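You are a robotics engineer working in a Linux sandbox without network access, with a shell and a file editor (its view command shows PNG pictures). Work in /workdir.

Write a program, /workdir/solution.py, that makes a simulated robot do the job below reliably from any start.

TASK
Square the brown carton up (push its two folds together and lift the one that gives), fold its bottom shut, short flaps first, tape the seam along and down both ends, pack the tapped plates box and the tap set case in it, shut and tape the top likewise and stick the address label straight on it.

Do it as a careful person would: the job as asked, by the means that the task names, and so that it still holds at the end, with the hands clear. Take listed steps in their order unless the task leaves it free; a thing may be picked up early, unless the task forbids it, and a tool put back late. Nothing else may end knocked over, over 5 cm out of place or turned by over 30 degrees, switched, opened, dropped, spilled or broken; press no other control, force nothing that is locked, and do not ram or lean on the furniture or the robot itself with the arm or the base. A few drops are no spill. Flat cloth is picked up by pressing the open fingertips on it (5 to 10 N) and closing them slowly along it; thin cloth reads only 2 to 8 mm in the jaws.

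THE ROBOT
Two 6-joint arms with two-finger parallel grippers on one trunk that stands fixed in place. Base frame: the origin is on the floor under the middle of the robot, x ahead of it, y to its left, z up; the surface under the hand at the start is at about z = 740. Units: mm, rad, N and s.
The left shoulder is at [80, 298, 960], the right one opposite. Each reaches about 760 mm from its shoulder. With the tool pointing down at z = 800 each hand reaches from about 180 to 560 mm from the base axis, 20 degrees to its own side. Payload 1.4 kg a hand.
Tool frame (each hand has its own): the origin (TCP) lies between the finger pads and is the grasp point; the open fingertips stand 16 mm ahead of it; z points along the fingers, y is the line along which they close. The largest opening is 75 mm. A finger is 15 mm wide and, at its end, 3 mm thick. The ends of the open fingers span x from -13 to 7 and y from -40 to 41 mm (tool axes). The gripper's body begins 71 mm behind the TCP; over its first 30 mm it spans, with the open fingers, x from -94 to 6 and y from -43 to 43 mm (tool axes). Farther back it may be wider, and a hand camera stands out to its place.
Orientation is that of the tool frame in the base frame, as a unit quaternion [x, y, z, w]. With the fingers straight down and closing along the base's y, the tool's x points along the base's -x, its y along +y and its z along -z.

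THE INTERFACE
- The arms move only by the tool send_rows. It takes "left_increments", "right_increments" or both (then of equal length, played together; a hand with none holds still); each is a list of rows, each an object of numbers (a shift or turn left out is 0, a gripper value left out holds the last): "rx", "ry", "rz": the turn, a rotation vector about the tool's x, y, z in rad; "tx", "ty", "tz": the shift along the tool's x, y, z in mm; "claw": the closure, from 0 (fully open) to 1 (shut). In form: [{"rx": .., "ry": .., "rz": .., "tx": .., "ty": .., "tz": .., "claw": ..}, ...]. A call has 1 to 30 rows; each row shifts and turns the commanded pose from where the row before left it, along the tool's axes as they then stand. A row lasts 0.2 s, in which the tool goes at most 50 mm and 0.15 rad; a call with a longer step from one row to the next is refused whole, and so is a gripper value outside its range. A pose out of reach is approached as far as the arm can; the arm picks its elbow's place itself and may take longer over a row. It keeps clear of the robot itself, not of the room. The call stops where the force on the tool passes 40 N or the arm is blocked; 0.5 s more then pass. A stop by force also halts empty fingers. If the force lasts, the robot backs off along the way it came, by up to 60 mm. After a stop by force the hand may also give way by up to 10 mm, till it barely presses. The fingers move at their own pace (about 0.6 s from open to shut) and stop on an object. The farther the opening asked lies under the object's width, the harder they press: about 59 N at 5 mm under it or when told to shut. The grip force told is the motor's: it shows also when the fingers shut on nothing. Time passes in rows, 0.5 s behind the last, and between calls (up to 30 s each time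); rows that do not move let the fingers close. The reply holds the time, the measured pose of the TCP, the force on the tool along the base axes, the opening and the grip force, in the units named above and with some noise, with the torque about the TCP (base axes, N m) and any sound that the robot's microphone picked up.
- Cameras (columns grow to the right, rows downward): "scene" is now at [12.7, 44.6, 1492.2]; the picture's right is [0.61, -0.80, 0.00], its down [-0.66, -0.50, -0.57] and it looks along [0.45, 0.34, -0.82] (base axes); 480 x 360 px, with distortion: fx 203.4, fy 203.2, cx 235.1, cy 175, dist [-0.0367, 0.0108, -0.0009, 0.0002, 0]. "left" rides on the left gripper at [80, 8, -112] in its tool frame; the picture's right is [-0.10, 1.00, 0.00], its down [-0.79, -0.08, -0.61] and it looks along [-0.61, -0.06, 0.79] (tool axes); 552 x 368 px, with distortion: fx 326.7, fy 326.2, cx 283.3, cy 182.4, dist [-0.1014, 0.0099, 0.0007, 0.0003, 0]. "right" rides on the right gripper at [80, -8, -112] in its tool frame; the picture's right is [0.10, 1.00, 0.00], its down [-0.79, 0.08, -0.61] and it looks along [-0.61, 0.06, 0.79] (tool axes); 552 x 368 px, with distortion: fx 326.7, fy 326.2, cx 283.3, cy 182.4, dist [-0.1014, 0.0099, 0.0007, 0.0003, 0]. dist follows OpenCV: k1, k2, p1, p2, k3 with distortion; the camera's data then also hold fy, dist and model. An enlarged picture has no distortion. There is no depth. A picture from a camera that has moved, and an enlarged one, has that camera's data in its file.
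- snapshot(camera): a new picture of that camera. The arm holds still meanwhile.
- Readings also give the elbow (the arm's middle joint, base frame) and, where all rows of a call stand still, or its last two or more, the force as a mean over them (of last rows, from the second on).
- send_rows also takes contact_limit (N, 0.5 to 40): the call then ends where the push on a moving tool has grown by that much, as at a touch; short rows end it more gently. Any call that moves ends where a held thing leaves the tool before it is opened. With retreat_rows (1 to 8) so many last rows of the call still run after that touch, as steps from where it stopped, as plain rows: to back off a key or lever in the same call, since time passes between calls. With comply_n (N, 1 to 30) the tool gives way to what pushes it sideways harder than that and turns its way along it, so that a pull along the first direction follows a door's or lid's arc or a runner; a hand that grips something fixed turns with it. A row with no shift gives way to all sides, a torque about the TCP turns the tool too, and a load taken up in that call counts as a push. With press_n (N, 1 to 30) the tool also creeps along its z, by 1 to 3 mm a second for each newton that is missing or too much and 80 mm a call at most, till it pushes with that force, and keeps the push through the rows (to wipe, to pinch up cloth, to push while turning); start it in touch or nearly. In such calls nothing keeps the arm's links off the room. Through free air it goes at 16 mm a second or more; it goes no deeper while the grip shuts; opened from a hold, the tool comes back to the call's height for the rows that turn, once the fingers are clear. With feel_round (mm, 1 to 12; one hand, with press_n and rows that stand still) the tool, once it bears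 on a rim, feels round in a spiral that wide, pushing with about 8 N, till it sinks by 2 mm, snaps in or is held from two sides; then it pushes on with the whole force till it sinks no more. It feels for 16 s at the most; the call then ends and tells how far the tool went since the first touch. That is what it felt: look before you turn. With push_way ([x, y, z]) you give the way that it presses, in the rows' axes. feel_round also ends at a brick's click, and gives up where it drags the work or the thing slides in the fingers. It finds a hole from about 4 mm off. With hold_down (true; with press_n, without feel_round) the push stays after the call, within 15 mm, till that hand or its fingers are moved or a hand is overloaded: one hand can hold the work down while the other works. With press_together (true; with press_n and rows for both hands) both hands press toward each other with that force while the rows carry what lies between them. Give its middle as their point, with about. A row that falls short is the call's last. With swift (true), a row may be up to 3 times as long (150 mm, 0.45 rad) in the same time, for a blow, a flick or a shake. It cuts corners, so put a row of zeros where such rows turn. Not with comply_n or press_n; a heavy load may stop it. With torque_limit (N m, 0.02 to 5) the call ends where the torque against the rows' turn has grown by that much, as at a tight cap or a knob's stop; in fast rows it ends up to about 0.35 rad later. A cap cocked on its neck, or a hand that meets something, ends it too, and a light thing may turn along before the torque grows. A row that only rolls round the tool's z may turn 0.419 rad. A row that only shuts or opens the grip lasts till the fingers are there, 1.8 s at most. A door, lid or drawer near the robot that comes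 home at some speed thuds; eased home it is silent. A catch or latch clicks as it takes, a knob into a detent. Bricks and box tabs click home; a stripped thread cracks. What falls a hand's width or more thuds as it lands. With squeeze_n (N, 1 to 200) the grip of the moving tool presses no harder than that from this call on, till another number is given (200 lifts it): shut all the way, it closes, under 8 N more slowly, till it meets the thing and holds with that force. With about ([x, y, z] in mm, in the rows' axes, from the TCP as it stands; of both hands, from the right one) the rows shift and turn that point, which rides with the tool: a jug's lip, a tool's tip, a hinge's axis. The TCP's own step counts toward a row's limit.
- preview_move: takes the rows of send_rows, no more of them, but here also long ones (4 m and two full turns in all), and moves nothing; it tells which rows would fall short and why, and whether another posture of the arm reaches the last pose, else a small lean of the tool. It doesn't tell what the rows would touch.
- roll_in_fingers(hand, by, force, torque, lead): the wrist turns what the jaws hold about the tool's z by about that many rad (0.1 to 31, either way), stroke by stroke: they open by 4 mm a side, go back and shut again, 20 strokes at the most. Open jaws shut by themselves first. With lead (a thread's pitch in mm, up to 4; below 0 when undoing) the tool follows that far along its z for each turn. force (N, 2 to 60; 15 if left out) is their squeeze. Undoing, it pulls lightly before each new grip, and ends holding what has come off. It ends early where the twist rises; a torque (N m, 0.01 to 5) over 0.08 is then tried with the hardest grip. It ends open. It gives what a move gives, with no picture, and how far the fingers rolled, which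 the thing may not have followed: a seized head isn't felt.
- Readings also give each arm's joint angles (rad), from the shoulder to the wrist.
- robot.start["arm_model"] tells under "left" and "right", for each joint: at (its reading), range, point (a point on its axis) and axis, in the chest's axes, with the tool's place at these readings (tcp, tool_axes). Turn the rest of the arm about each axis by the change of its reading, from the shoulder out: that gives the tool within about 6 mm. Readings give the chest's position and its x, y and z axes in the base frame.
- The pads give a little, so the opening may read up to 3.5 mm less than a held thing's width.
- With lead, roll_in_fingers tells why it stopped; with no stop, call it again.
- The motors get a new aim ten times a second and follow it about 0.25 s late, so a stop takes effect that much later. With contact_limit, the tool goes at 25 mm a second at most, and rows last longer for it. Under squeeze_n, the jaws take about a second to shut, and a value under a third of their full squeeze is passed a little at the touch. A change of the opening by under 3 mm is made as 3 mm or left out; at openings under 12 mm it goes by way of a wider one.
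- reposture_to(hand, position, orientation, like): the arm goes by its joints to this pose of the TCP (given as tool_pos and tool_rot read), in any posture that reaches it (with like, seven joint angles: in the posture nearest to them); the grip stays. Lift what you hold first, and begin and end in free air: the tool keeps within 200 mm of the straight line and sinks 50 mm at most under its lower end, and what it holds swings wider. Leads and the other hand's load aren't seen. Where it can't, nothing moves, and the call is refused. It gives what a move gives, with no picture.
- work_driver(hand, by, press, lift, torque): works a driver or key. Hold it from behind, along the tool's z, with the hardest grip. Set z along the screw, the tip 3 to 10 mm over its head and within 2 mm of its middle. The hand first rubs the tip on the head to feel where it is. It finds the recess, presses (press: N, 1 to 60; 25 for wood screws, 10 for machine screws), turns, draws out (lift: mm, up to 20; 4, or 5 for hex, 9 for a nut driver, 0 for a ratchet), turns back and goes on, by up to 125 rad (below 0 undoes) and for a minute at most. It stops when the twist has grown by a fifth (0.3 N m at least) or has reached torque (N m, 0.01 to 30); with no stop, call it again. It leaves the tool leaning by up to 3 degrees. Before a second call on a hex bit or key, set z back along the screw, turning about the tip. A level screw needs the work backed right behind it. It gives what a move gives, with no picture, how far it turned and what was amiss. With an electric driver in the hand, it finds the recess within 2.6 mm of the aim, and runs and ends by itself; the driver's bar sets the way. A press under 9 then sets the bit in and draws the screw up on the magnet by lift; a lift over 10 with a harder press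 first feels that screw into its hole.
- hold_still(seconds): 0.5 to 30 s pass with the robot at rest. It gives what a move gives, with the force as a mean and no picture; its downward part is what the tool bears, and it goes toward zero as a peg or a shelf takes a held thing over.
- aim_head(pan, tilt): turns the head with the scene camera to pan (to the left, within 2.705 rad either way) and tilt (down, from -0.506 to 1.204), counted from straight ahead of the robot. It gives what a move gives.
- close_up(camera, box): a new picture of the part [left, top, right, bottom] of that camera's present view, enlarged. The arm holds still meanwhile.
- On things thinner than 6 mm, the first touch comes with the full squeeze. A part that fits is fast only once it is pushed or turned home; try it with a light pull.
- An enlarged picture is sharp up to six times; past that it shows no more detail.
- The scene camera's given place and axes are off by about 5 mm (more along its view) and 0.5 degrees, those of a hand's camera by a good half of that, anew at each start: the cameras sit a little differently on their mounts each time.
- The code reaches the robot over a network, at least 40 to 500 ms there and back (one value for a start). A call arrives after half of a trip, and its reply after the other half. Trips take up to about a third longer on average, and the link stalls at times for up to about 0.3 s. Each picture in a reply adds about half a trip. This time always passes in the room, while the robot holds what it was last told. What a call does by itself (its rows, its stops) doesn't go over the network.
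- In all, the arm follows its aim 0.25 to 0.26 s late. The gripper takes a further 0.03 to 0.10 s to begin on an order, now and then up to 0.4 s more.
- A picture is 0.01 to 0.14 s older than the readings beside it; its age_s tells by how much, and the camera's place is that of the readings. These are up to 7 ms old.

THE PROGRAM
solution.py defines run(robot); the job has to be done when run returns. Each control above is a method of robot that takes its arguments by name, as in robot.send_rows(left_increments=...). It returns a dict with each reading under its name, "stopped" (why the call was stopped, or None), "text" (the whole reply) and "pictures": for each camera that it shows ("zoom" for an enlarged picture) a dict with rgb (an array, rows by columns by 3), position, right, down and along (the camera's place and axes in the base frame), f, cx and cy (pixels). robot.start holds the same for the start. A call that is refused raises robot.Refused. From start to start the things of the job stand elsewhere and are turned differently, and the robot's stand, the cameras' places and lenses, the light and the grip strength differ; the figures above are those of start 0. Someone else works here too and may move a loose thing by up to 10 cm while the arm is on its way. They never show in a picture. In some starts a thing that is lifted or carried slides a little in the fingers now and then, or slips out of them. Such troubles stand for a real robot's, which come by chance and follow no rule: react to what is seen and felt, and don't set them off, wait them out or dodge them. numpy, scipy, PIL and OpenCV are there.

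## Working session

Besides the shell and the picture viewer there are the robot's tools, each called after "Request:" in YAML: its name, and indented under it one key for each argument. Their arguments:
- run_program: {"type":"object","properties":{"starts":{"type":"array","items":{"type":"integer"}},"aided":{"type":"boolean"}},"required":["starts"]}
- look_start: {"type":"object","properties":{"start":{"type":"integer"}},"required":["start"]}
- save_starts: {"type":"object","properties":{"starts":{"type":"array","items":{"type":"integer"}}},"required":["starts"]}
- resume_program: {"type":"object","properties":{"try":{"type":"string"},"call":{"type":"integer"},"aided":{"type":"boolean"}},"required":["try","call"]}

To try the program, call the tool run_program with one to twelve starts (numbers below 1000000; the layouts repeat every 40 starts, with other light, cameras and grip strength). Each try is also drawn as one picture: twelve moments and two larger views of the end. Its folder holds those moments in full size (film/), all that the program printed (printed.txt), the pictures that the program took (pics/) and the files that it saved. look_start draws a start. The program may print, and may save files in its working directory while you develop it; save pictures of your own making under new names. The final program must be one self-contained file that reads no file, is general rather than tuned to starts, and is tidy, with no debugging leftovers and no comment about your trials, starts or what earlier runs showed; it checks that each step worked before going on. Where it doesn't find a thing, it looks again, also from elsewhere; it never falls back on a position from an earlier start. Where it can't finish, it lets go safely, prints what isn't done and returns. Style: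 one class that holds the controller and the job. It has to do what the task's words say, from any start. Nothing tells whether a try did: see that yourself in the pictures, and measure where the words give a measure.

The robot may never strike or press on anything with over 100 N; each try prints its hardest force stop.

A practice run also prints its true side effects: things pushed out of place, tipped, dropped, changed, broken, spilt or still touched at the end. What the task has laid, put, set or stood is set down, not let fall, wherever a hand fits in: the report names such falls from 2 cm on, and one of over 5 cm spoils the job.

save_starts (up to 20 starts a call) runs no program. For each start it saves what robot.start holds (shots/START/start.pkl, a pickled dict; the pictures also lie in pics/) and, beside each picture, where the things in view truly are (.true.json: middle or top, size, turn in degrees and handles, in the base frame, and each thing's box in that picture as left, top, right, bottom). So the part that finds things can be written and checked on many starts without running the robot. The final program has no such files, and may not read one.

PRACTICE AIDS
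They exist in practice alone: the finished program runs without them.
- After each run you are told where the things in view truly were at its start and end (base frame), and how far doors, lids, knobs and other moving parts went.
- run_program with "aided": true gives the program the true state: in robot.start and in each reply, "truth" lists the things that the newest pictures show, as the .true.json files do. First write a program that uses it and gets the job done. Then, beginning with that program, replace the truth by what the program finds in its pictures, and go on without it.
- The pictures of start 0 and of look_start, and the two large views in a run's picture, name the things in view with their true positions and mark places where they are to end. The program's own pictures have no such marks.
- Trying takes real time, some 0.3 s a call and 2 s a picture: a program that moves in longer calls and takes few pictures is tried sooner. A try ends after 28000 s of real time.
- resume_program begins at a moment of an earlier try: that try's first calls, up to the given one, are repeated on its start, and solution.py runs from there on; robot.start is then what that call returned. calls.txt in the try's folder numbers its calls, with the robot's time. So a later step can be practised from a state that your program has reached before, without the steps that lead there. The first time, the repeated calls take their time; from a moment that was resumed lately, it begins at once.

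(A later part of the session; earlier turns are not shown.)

```bash
cd /workdir && ls && wc -l prog/* && cat build
```

```text
__pycache__
build
dev
exp
mk
pics
prog
runs
shots
show
solution.py
src
start0
tools
view
  349 prog/10_geometry.py
  141 prog/15_poses.py
  273 prog/20_vision.py
  176 prog/30_motion.py
  147 prog/40_look.py
   63 prog/50_handling.py
  207 prog/60_carton.py
   79 prog/70_tape.py
   27 prog/80_pack.py
   50 prog/85_label.py
   65 prog/90_job.py
 1577 total
#!/usr/bin/env python3
"""build [final] | [-r RUN[_startS] KEY] exp files"""
import sys,glob,pickle,zlib,base64,os,py_compile
os.chdir('/workdir');a=sys.argv[1:]
s=''.join(open(f).read() for f in sorted(glob.glob('prog/*.py')))
open('/tmp/prog.py','w').write(s)
if a!=['final']:
    res,off,key=None,0,None
    if a and a[0]=='-r':
        d=glob.glob('runs/%s*'%a[1])[0] if '_' not in a[1] else 'runs/'+a[1]
        D=pickle.loads(zlib.decompress(open(glob.glob(d+'/**/log.pkl',recursive=True)[0],'rb').read()))
        key=int(a[2]) if a[2].isdigit() else a[2]
        off,state,readings=D['saved'][key];res=base64.b64encode(zlib.compress(pickle.dumps((state,readings)))).decode()
        print('resume',os.path.basename(d),off);a=a[3:]
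    s+='\n\nRESUME, OFFSET, FIRST = %r, %d, %r\n'%(res,off,key)+open('dev/dev.py').read()+''.join(open(f).read() for f in a)
open('solution.py','w').write(s);py_compile.compile('solution.py',doraise=True)
```

```bash
cd /workdir && cat prog/10_geometry.py prog/15_poses.py
```

```text
"""Squares a flat carton up, tapes its bottom, packs two items, tapes its top and labels it.

Lengths are in mm, forces in N, joint angles in rad and all other angles in degrees.
A pose is a 4 x 4 matrix; a solid is a list of boxes, each a pose with its three half sizes.
"""
import itertools

import cv2
import numpy as np
from scipy.ndimage import (binary_dilation, binary_erosion, binary_fill_holes, binary_opening,
                           distance_transform_edt, map_coordinates)
from scipy.optimize import least_squares
from scipy.spatial.distance import cdist
from scipy.spatial.transform import Rotation

L, R = 'left', 'right'
SIDE = {L: 1, R: -1}
OTHER = {L: R, R: L}
TABLE = 740.0
AHEAD, LEFT, UP = np.eye(3)
CORNERS = np.array(list(itertools.product((-1, 1), repeat=3)))
EDGES = np.argwhere(np.triu(CORNERS @ CORNERS.T == 1))


# Geometry

def vec(*parts):
    return np.array(parts, float)


def norm(v):
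    return np.linalg.norm(v, axis=-1)


def cross(a, b):
    return a[..., (1, 2, 0)] * b[..., (2, 0, 1)] - a[..., (2, 0, 1)] * b[..., (1, 2, 0)]


def unit(v):
    return np.asarray(v, float) / norm(v)


def sin(angle):
    return np.sin(np.radians(angle))


def cos(angle):
    return np.cos(np.radians(angle))


def bearing(v):
    return np.degrees(np.arctan2(v[1], v[0]))


def wrapped(angle, period=360):
    return (angle + period / 2) % period - period / 2


def rx(angle):
    c, s = cos(angle), sin(angle)
    return np.array([[1, 0, 0], [0, c, -s], [0, s, c]])


def ry(angle):
    c, s = cos(angle), sin(angle)
    return np.array([[c, 0, s], [0, 1, 0], [-s, 0, c]])


def rz(angle):
    c, s = cos(angle), sin(angle)
    return np.array([[c, -s, 0], [s, c, 0], [0, 0, 1]])


def turn(degrees):
    return cv2.Rodrigues(np.radians(degrees))[0]


def rotvec(rot):
    return Rotation.from_matrix(rot[:3, :3]).as_rotvec()


def pose(place=(0, 0, 0), rot=np.eye(3)):
    T = np.eye(4)
    T[:3, 3], T[:3, :3] = place, rot
    return T


def nudge(shift_and_turn):
    return pose(shift_and_turn[:3], turn(shift_and_turn[3:]))


def inv(T):
    return pose(-T[:3, :3].T @ T[:3, 3], T[:3, :3].T)


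def at(T, points):
    return np.asarray(points, float) @ T[:3, :3].T + T[:3, 3]


def shifted(T, by):
    return pose(T[:3, 3] + by, T[:3, :3])


def between(A, B, part):
    return pose(A[:3, 3] + part * (B[:3, 3] - A[:3, 3]), A[:3, :3] @ turn(np.degrees(rotvec(inv(A) @ B)) * part))


def axes(z, x):
    """Tool orientation with the fingers along z and the camera's side toward x."""
    z = unit(z)
    x = unit(x - np.dot(x, z) * z)
    return np.column_stack([x, cross(z, x), z])


def placed(T, solid):
    return [(T @ B, half) for B, half in solid]


def corners(solid):
    return np.array([at(B, CORNERS * half) for B, half in solid])


def balls_of(solid, step=20):
    """Points all through a solid, as balls without a radius."""
    grids = [at(B, list(itertools.product(*[np.linspace(-h, h, 2 + int(2 * h / step)) for h in half])))
             for B, half in solid]
    return np.pad(np.vstack(grids), ((0, 0), (0, 1)))


def gap(balls, solid):
    """The least distance of balls (x, y, z, radius) from a solid; below 0 where they reach into it."""
    frames, halves = np.array([B for B, _ in solid]), np.array([half for _, half in solid])
    out = abs((balls[:, :3] - frames[:, None, :3, 3]) @ frames[:, :3, :3]) - halves[:, None]
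    return (norm(np.maximum(out, 0)) + np.minimum(out.max(-1), 0) - balls[:, 3]).min()


# The arms

JOINT_LOW = vec(-2.58, -1.535, 0.035, -1.535, -1.535, -2.059)
JOINT_HIGH = vec(2.58, 2.059, 3.054, 1.535, 1.535, 2.059)
UPPER_ARM, FOREARM, FOREARM_BEND = 264.0, np.hypot(245.0, 60.0), np.arctan2(60.0, 245.0)
STIFFNESS = vec(250, 250, 250, 14, 13, 9) * 1000  # of the motors, N mm a rad
SAG = np.radians(vec(0, 0.04, 0.04, 0.35, 0.35, 0)) / 1000  # of the links behind the motors, rad a N mm
TIP, CAMERA = vec(0, 0, 15), vec(80, 0, -112)
OPEN_TIPS = np.array([(6.7, -39, 16), (6.7, 39, 16)])


def base(hand):
    return vec(60, 300 * SIDE[hand], 960)


def arm_points(hand, q):
    """Shoulder, elbow, the wrist's pitch and yaw joints, and the tool's pose."""
    d = np.degrees(q)
    M = rz(d[0])
    shoulder = base(hand) + 20 * M[:, 0]
    M = M @ ry(d[1])
    elbow = shoulder + UPPER_ARM * M[:, 2]
    M = M @ ry(d[2] - 90)
    pitch = elbow + M @ vec(245, 0, 60)
    M = M @ ry(d[3])
    yaw = pitch + 74 * M[:, 0]
    M = M @ rz(d[4]) @ rx(d[5])
    return shoulder, elbow, pitch, yaw, pose(yaw + M @ vec(166.3, 0, -44), M @ ry(90))


def fk(hand, q):
    return arm_points(hand, q)[4]


def ik(hand, T):
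    """Joint angles for a tool pose; out of reach, the elbow is straight."""
    wrist = at(T, (-44, 0, -166.3)) - base(hand)
    q0 = np.arctan2(wrist[1], wrist[0])
    M = rz(-np.degrees(q0)) @ T[:3, :3] @ ry(-90)
    slope = np.arctan2(-M[2, 0], M[0, 0])
    r, z = np.hypot(wrist[0], wrist[1]) - 20 - 74 * np.cos(slope), wrist[2] + 74 * np.sin(slope)
    bend = np.arccos(np.clip((r * r + z * z - UPPER_ARM ** 2 - FOREARM ** 2) / (2 * UPPER_ARM * FOREARM), -1, 1))
    q1 = np.arctan2(r, z) - np.arctan2(FOREARM * np.sin(bend), UPPER_ARM + FOREARM * np.cos(bend))
    q2 = bend + FOREARM_BEND
    return vec(q0, q1, q2, slope - q1 - q2 + np.pi / 2, np.arcsin(np.clip(M[1, 0], -1, 1)),
               np.arctan2(-M[1, 2], M[1, 1]))


def torques(hand, q, point, force):
    """Joint torques with which the arm puts a force on the world at a point."""
    shoulder, elbow, pitch, yaw, T = arm_points(hand, q)
    side = vec(-np.sin(q[0]), np.cos(q[0]), 0)
    origins = np.array([base(hand), shoulder, elbow, pitch, yaw, yaw])
    joints = np.array([UP, side, side, side, cross(unit(yaw - pitch), side), T[:3, 2]])
    return (joints * cross(point - origins, force)).sum(1)


def sag(hand, q):
    """How far each link hangs behind its motor under the arm's own weight."""
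    arm = 14 * (2 * UPPER_ARM * np.sin(q[1]) + FOREARM * np.sin(q[1] + q[2] - FOREARM_BEND))
    return SAG * (torques(hand, q, at(fk(hand, q), (-42, 0, -123)), UP * 14) - arm * np.eye(6)[1])


def loaded(hand, T, *loads):
    """The command under which the soft arm stands at T while it exerts the loads (point, force)."""
    q = ik(hand, T)
    return fk(hand, q + sum(torques(hand, q, point, force) for point, force in loads) * (1 / STIFFNESS + SAG))


def tip_pose(point, rot, tip=TIP):
    return pose(point - rot @ tip, rot)


def eased(hand, T, tip=TIP):
    """The pose, leant outward about a fingertip as far as the arm needs to reach it in comfort."""
    point = at(T, tip)
    side = unit(cross(point - base(hand), UP))
    for lean in range(60):
        leant = tip_pose(point, turn(side * lean) @ T[:3, :3], tip)
        q = ik(hand, leant)
        if q[2] > 0.7 and q[3] < 1.42:
            break
    return leant


FINGER = np.array([(x, y, z, 0)
                   for z, back, thick in ((15, -5, 2), (0, -17, 4.5), (-13, -28, 7), (-28, -42, 15),
                                          (-42, -55, 22), (-56, -97, 30))
                   for x in np.linspace(back, 7, 2 + (7 - back) // 24) for y in (0, thick)])
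PALM = np.array([(x, y, -84, 15) for x in (-81, -56, -32, -7) for y in (-31, 0, 31)]
                + [(-44, 0, z, 30) for z in (-115, -135, -155)] + [(-85, 0, -108, 14)]
                + [(x, 0, -125, 5) for x in range(-5, 75, 12)] + [(87, 0, -122, 19)])
RAIL = [(pose((-44, 0, -80)), vec(52, 46, 12))]


def arm_balls(hand, q, opening):
    """The arm and its hand as balls, the fingers first."""
    shoulder, elbow, pitch, yaw, T = arm_points(hand, q)
    finger = FINGER + (0, opening / 2, 0, 0)
    tool = np.vstack([finger, finger * (1, -1, 1, 1), PALM])
    tool[:, :3] = at(T, tool[:, :3])
    side = vec(-np.sin(q[0]), np.cos(q[0]), 0)
    back = cross(unit(yaw - pitch), side)
    links = ([(*(yaw + back * k), 37) for k in (0, 30, 55)] + [(*(pitch + side * k), 33) for k in (-15, 15)]
             + [(*((pitch + yaw) / 2 + back * 30), 30)]
             + [(*point, 36) for point in np.linspace(elbow, pitch, 8)]
             + [(*point, 42) for point in np.linspace(shoulder, elbow, 7)[2:]])
    return np.vstack([tool, links])


# The things. Each has a state that begins with x, y and yaw.

ROBOT = [(pose((0, 0, 600)), vec(148, 400, 293)), (pose((-110, 0, 1200)), vec(110, 110, 400))]
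TABLE_TOP = [(pose((500, 0, TABLE - 50)), vec(600, 1200, 50))]
ITEMS = {'tap set case': vec(125, 50, 28), 'tapped plates box': vec(100, 52, 45)}
ITEM_WEIGHT = 1.5
LABEL, LABEL_LEVEL = vec(114, 76, 0.2), 815.0
LEAFLET_LEAN = 31
HALF_LENGTH, HALF_WIDTH, LONG_HINGE, SHORT_HINGE, FLAP, CARD = 102, 72, 46, 42, 70, 3.6
HALF_FLAT = 172
# The carton's state goes on with its roll about its length (0 standing), its shear (88 when flat) and
# the folds of the flaps at the end that is up when it stands, and at the other.
ROLL, SHEAR, UPPER, LOWER = 3, 4, slice(5, 9), slice(9, 13)
FAR_LONG, NEAR_LONG, LEFT_SHORT, RIGHT_SHORT = range(4)


def form(roll=0, shear=0, upper=0, lower=0):
    return np.r_[roll, shear, np.ones(4) * upper, np.ones(4) * lower]


def on_table(state, height=0.0):
    return pose((state[0], state[1], TABLE + height), rz(state[2]))


def carton_frame(state):
    """The middle of the walls, with x across the carton, y along it and z toward its upper end."""
    lying = max(HALF_WIDTH * cos(state[SHEAR]), 4.5) + CARD / 2
    standing = LONG_HINGE + max(FLAP * cos(state[LOWER][0]), CARD / 2)
    return on_table(state, lying if state[ROLL] else standing) @ pose(rot=ry(state[ROLL]))


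def hinge(state, flap):
    """The middle of an upper flap's crease, with x out of the carton."""
    middle = (HALF_WIDTH, 0, LONG_HINGE) if flap in (FAR_LONG, NEAR_LONG) else (HALF_LENGTH, 0, SHORT_HINGE)
    return carton_frame(state) @ pose(rot=rz((0, 180, 90, 270)[flap])) @ pose(middle)


def carton_solid(state):
    shear = state[SHEAR]
    length, width = vec(HALF_LENGTH, HALF_WIDTH) - 2 * (1 - cos(shear))
    across = vec(max(width * cos(shear), 4.5), width * sin(shear), 0)
    walls = [(pose(across), length, LONG_HINGE), (pose(-across, rz(180)), length, LONG_HINGE),
             (pose(LEFT * length, rz(90 + shear)), width, SHORT_HINGE),
             (pose(-LEFT * length, rz(270 + shear)), width, SHORT_HINGE)]
    solid = []
    for (wall, half, height), upper, lower in zip(walls, state[UPPER], state[LOWER]):
        solid.append((wall, vec(CARD / 2, half, height)))
        for end, fold in ((1, upper), (-1, lower)):
            flap = wall @ pose(UP * end * height, ry(-end * fold)) @ pose(UP * end * FLAP / 2)
            solid.append((flap, vec(CARD / 2, half - 3, FLAP / 2)))
    return placed(carton_frame(state), solid)


# The gun's frame lies in its roller, with x along the handle and y toward the side of the roll.
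ROLLER, TAPE_ROLL, GUN_MIDDLE, GUN_WEIGHT = 12, vec(-109, 58, 0), vec(-120, 48, 0), 4.0
GUN_HANDLE = [(pose((-235, 33, 0)), vec(64, 11, 15))]
GUN_HUB = [(pose(TAPE_ROLL + UP * 25, rz(angle)), vec(35, 9.4, 0.5)) for angle in range(0, 180, 30)]
GUN_HEAD = ([(pose(), vec(12, 12, 27)), (pose((-40, 25, 0)), vec(32, 22, 28))]
            + [(pose(TAPE_ROLL, rz(angle)), vec(54, 22, 27)) for angle in range(0, 180, 45)])


def gun_frame(state):
    """For the gun lying on the table; its state gives the middle of the roll."""
    return on_table(state, 29) @ pose(-TAPE_ROLL)


def leaflet_frame(state):
    """The middle of the sheet, with z out of its face; its state gives the middle of its foot."""
    return on_table(state, 3) @ pose(rot=ry(LEAFLET_LEAN - 90)) @ pose((150, 0, 0))


def shape(name, state):
    """The part of a thing that is known by its colour."""
    if name == 'carton':
        return carton_solid(state)
    if name == 'gun':
        return placed(gun_frame(state), GUN_HANDLE + GUN_HUB)
    if name == 'label':
        return [(on_table(state, LABEL_LEVEL - TABLE), LABEL / 2)]
    if name == 'leaflet':
        return [(leaflet_frame(state), vec(148.5, 210, 1))]
    return [(on_table(state, ITEMS[name][2] / 2), ITEMS[name] / 2)]


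def bulk(name, state):
    """The room that a thing takes, with its feeder or stand."""
    if name == 'gun':
        return placed(gun_frame(state), GUN_HANDLE + GUN_HEAD)
    if name == 'label':
        return shape(name, state) + [(on_table(state) @ pose((26, 0, 37)), vec(59, 60, 37))]
    if name == 'leaflet':
        return [(leaflet_frame(state) @ pose((0, 0, -40)), vec(150, 210, 41))]
    return shape(name, state)



def frame(name, state):
    return gun_frame(state) if name == 'gun' else shape(name, state)[0][0]


LOADS = {name: balls_of(solid, 30)[:, :3] for name, solid in [
    ('gun', GUN_HANDLE + GUN_HEAD), ('label', [(pose(), LABEL / 2)]),
    *((name, [(pose(), size / 2)]) for name, size in ITEMS.items())]}


# How the hands meet the things

PACKED = {'tap set case': (30, 14), 'tapped plates box': (-28, -17)}  # place across the carton, lean of the hand
GRIP_WIDTH = {'gun': 22, **{name: size[1] for name, size in ITEMS.items()}}


def item_grip(name, end, offset, pitch=0):
    """The tool's pose in an item's frame, off its middle and pitched toward the camera's side."""
    height = ITEMS[name][2]
    point = vec(offset, 0, height / 2 - min(height / 2 - 1, 20))
    return pose(rot=rz(end)) @ tip_pose(point, axes((-sin(pitch), 0, -cos(pitch)), AHEAD))


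def in_carton(state, name, lift=0):
    """An item's frame over its place in the carton, tilted so that the hand clears the flaps."""
    (across, lean), (_, half_width, half_height) = PACKED[name], ITEMS[name] / 2
    height = 8 + half_height * cos(lean) + half_width * abs(sin(lean))
    return on_table(state, height + lift) @ pose((across, 27, 0), ry(-lean) @ rz(90))


def gun_grip(along, pitch, end):
    """The tool's pose in the gun's frame; at the end 180 the camera's side is toward the roller."""
    return pose((along - 235, 33, -3), axes((sin(pitch), 0, -cos(pitch)), -AHEAD) @ rz(end))


CARRYING_GRIPS = [gun_grip(35, pitch, 0) for pitch in (0, 15)]
TAPING_GRIP = gun_grip(42, 28, 180)


def lid(state):
    """The middle of the standing carton's upper face, with y along the seam."""
    return carton_frame(state) @ pose(UP * (LONG_HINGE + CARD / 2))


def gun_on(state, along, height, slope):
    """The gun's frame in the plane of the seam; its handle rises at a slope toward the end where the tape ends."""
    return lid(state) @ pose((0, along, height), axes(-AHEAD, vec(0, -cos(slope), -sin(slope))))


def seam_hold(state, height, force=0):
    """The left hand's open fingertips on both long flaps."""
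    T = eased(L, lid(state) @ tip_pose(vec(0, 55, height), axes((0, -0.5, -0.87), LEFT)))
    return loaded(L, T, (at(T, TIP), -UP * force))


def side_hold(state, height, force=0):
    """The left hand's shut fingertips on the far long flap, out of the gun's way."""
    T = tip_pose(at(lid(state), (50, 10, height + 2)), axes((-0.1, -0.82, -0.56), -AHEAD))
    return loaded(L, T, (at(T, TIP), -UP * force))


def end_outlook(state):
    """The pose from which the right hand's camera sees the end that is turned away from the robot."""
    eye = vec(-160, -185, 125)
    return lid(state) @ tip_pose(eye, axes(vec(0, -HALF_LENGTH, -30) - eye, UP) @ rz(150) @ ry(22), CAMERA)


def label_grip(pitch):
    """The tool's pose in the label's frame, with the fingers above and below its near edge."""
    return tip_pose(vec(14 - LABEL[0] / 2, 0, 0), axes((cos(pitch), 0, -sin(pitch)), -LEFT))


def label_place(state):
    """The label's frame on the carton: lengthwise on one half of the top, as the leaflet shows it."""
    return lid(state) @ pose((26, 0, 0), rz(-90))


def laying(state, angle, back=0):
    """The left hand with the label, which rises at an angle from its far edge on the carton."""
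    return label_place(state) @ pose((99 - 99 * cos(angle) - back, 0, 4 + 99 * sin(angle))) @ label_grip(26)


def dabbing(state, along, across=0, height=0, force=0):
    """The right hand's shut fingertips on the label."""
    T = eased(R, label_place(state) @ tip_pose(vec(along, across, height + 4), axes((-0.3, 0.4, -0.87), -LEFT)))
    return loaded(R, T, (at(T, TIP), -UP * force))


def edge_holds(state, station, spare, heights):
    """Shut fingertips on the table at both folds of the flat carton, to slide it."""
    return {hand: eased(hand, on_table(state) @ tip_pose(vec(station, side * (HALF_FLAT + spare), height),
                                                         axes((0, -0.1 * side, -1), -AHEAD)))
            for (hand, side), height in zip(SIDE.items(), np.ones(2) * heights)}


def fold_holds(state, angle=0, radius=120, back=0, height=0):
    """Shut fingertips at the lying carton's folds: the left one a stop, the right one raising its wall."""
    C = on_table(state, height) @ pose((-10, (HALF_WIDTH - 2) * sin(state[SHEAR]), 0))
    point = vec(0, -HALF_LENGTH - radius * cos(angle), radius * sin(angle))
    return {L: C @ tip_pose(vec(0, HALF_LENGTH + 5 + back, 2), axes((0, -sin(52), -cos(52)), -AHEAD)),
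            R: eased(R, C @ tip_pose(point, axes((0, 0.2, -1), -AHEAD)))}


def wall_pinch(point, yaw, spare=0, force=0):
    """Shut fingertips on both end walls, so that the carton hangs freely from the line between them."""
    poses = {}
    for hand, side in SIDE.items():
        inward = rz(yaw) @ LEFT * -side
        tip = point - inward * (HALF_LENGTH + 1.5 + spare)
        rot = axes((0, -side * sin(50), -cos(50)), -AHEAD)
        rot = rz(0.65 * yaw) @ rot if yaw * side > 0 else rot @ rz(yaw / 2)
        corner = vec(6 * np.clip(rot[:, 0] @ inward * 10, -1, 1), 0, 15)
        poses[hand] = loaded(hand, eased(hand, tip_pose(tip, rot, corner)), (tip, inward * force))
    return poses


def across_hinge(hand, H, tilt, lean):
    """Orientation of fingers that close across a hinge, tilted outward and leant back toward their arm."""
    along = H[:3, 1] * np.sign(H[:3, 1] @ (H[:3, 3] - base(hand)))
    return axes((-H[:3, 0] * sin(tilt) - UP * cos(tilt)) * cos(lean) + along * sin(lean), -along)


def flap_pinch(hand, H, height, out=0):
    """Fingers astride a standing flap."""
    return eased(hand, tip_pose(at(H, (out, 0, height)), across_hinge(hand, H, 0, 24)))


def flap_point(H, angle):
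    """The point of a flap's outer face that is pushed, and the way of the push."""
    flap = H @ pose(rot=ry(-angle))
    return at(flap, (CARD / 2, 0, np.interp(angle, (40, 90), (55, 45)))), -flap[:3, 0]


def on_flap(hand, H, angle, opening=70, tilt=28, lean=0, force=0):
    """The inner one of two open fingers on a flap's outer face."""
    point, way = flap_point(H, angle)
    rot = across_hinge(hand, H, tilt, lean)
    tip = vec(0, -np.sign(rot[:, 1] @ H[:3, 0]) * (opening / 2 + 2), 15)
    return loaded(hand, eased(hand, tip_pose(point, rot, tip), tip), (point, way * force))


def astride(H, angle, opening):
    """The left hand astride the far long flap, with its inner finger on the short flap of a hinge."""
    rot = H[:3, :3] @ axes((-sin(8), 0, -cos(8)), AHEAD)
    return tip_pose(flap_point(H, angle)[0], rot, (-3, -opening / 2, 15))


def together(poses):
    return {hand: [pair[hand] for pair in poses] for hand in poses[0]}
```

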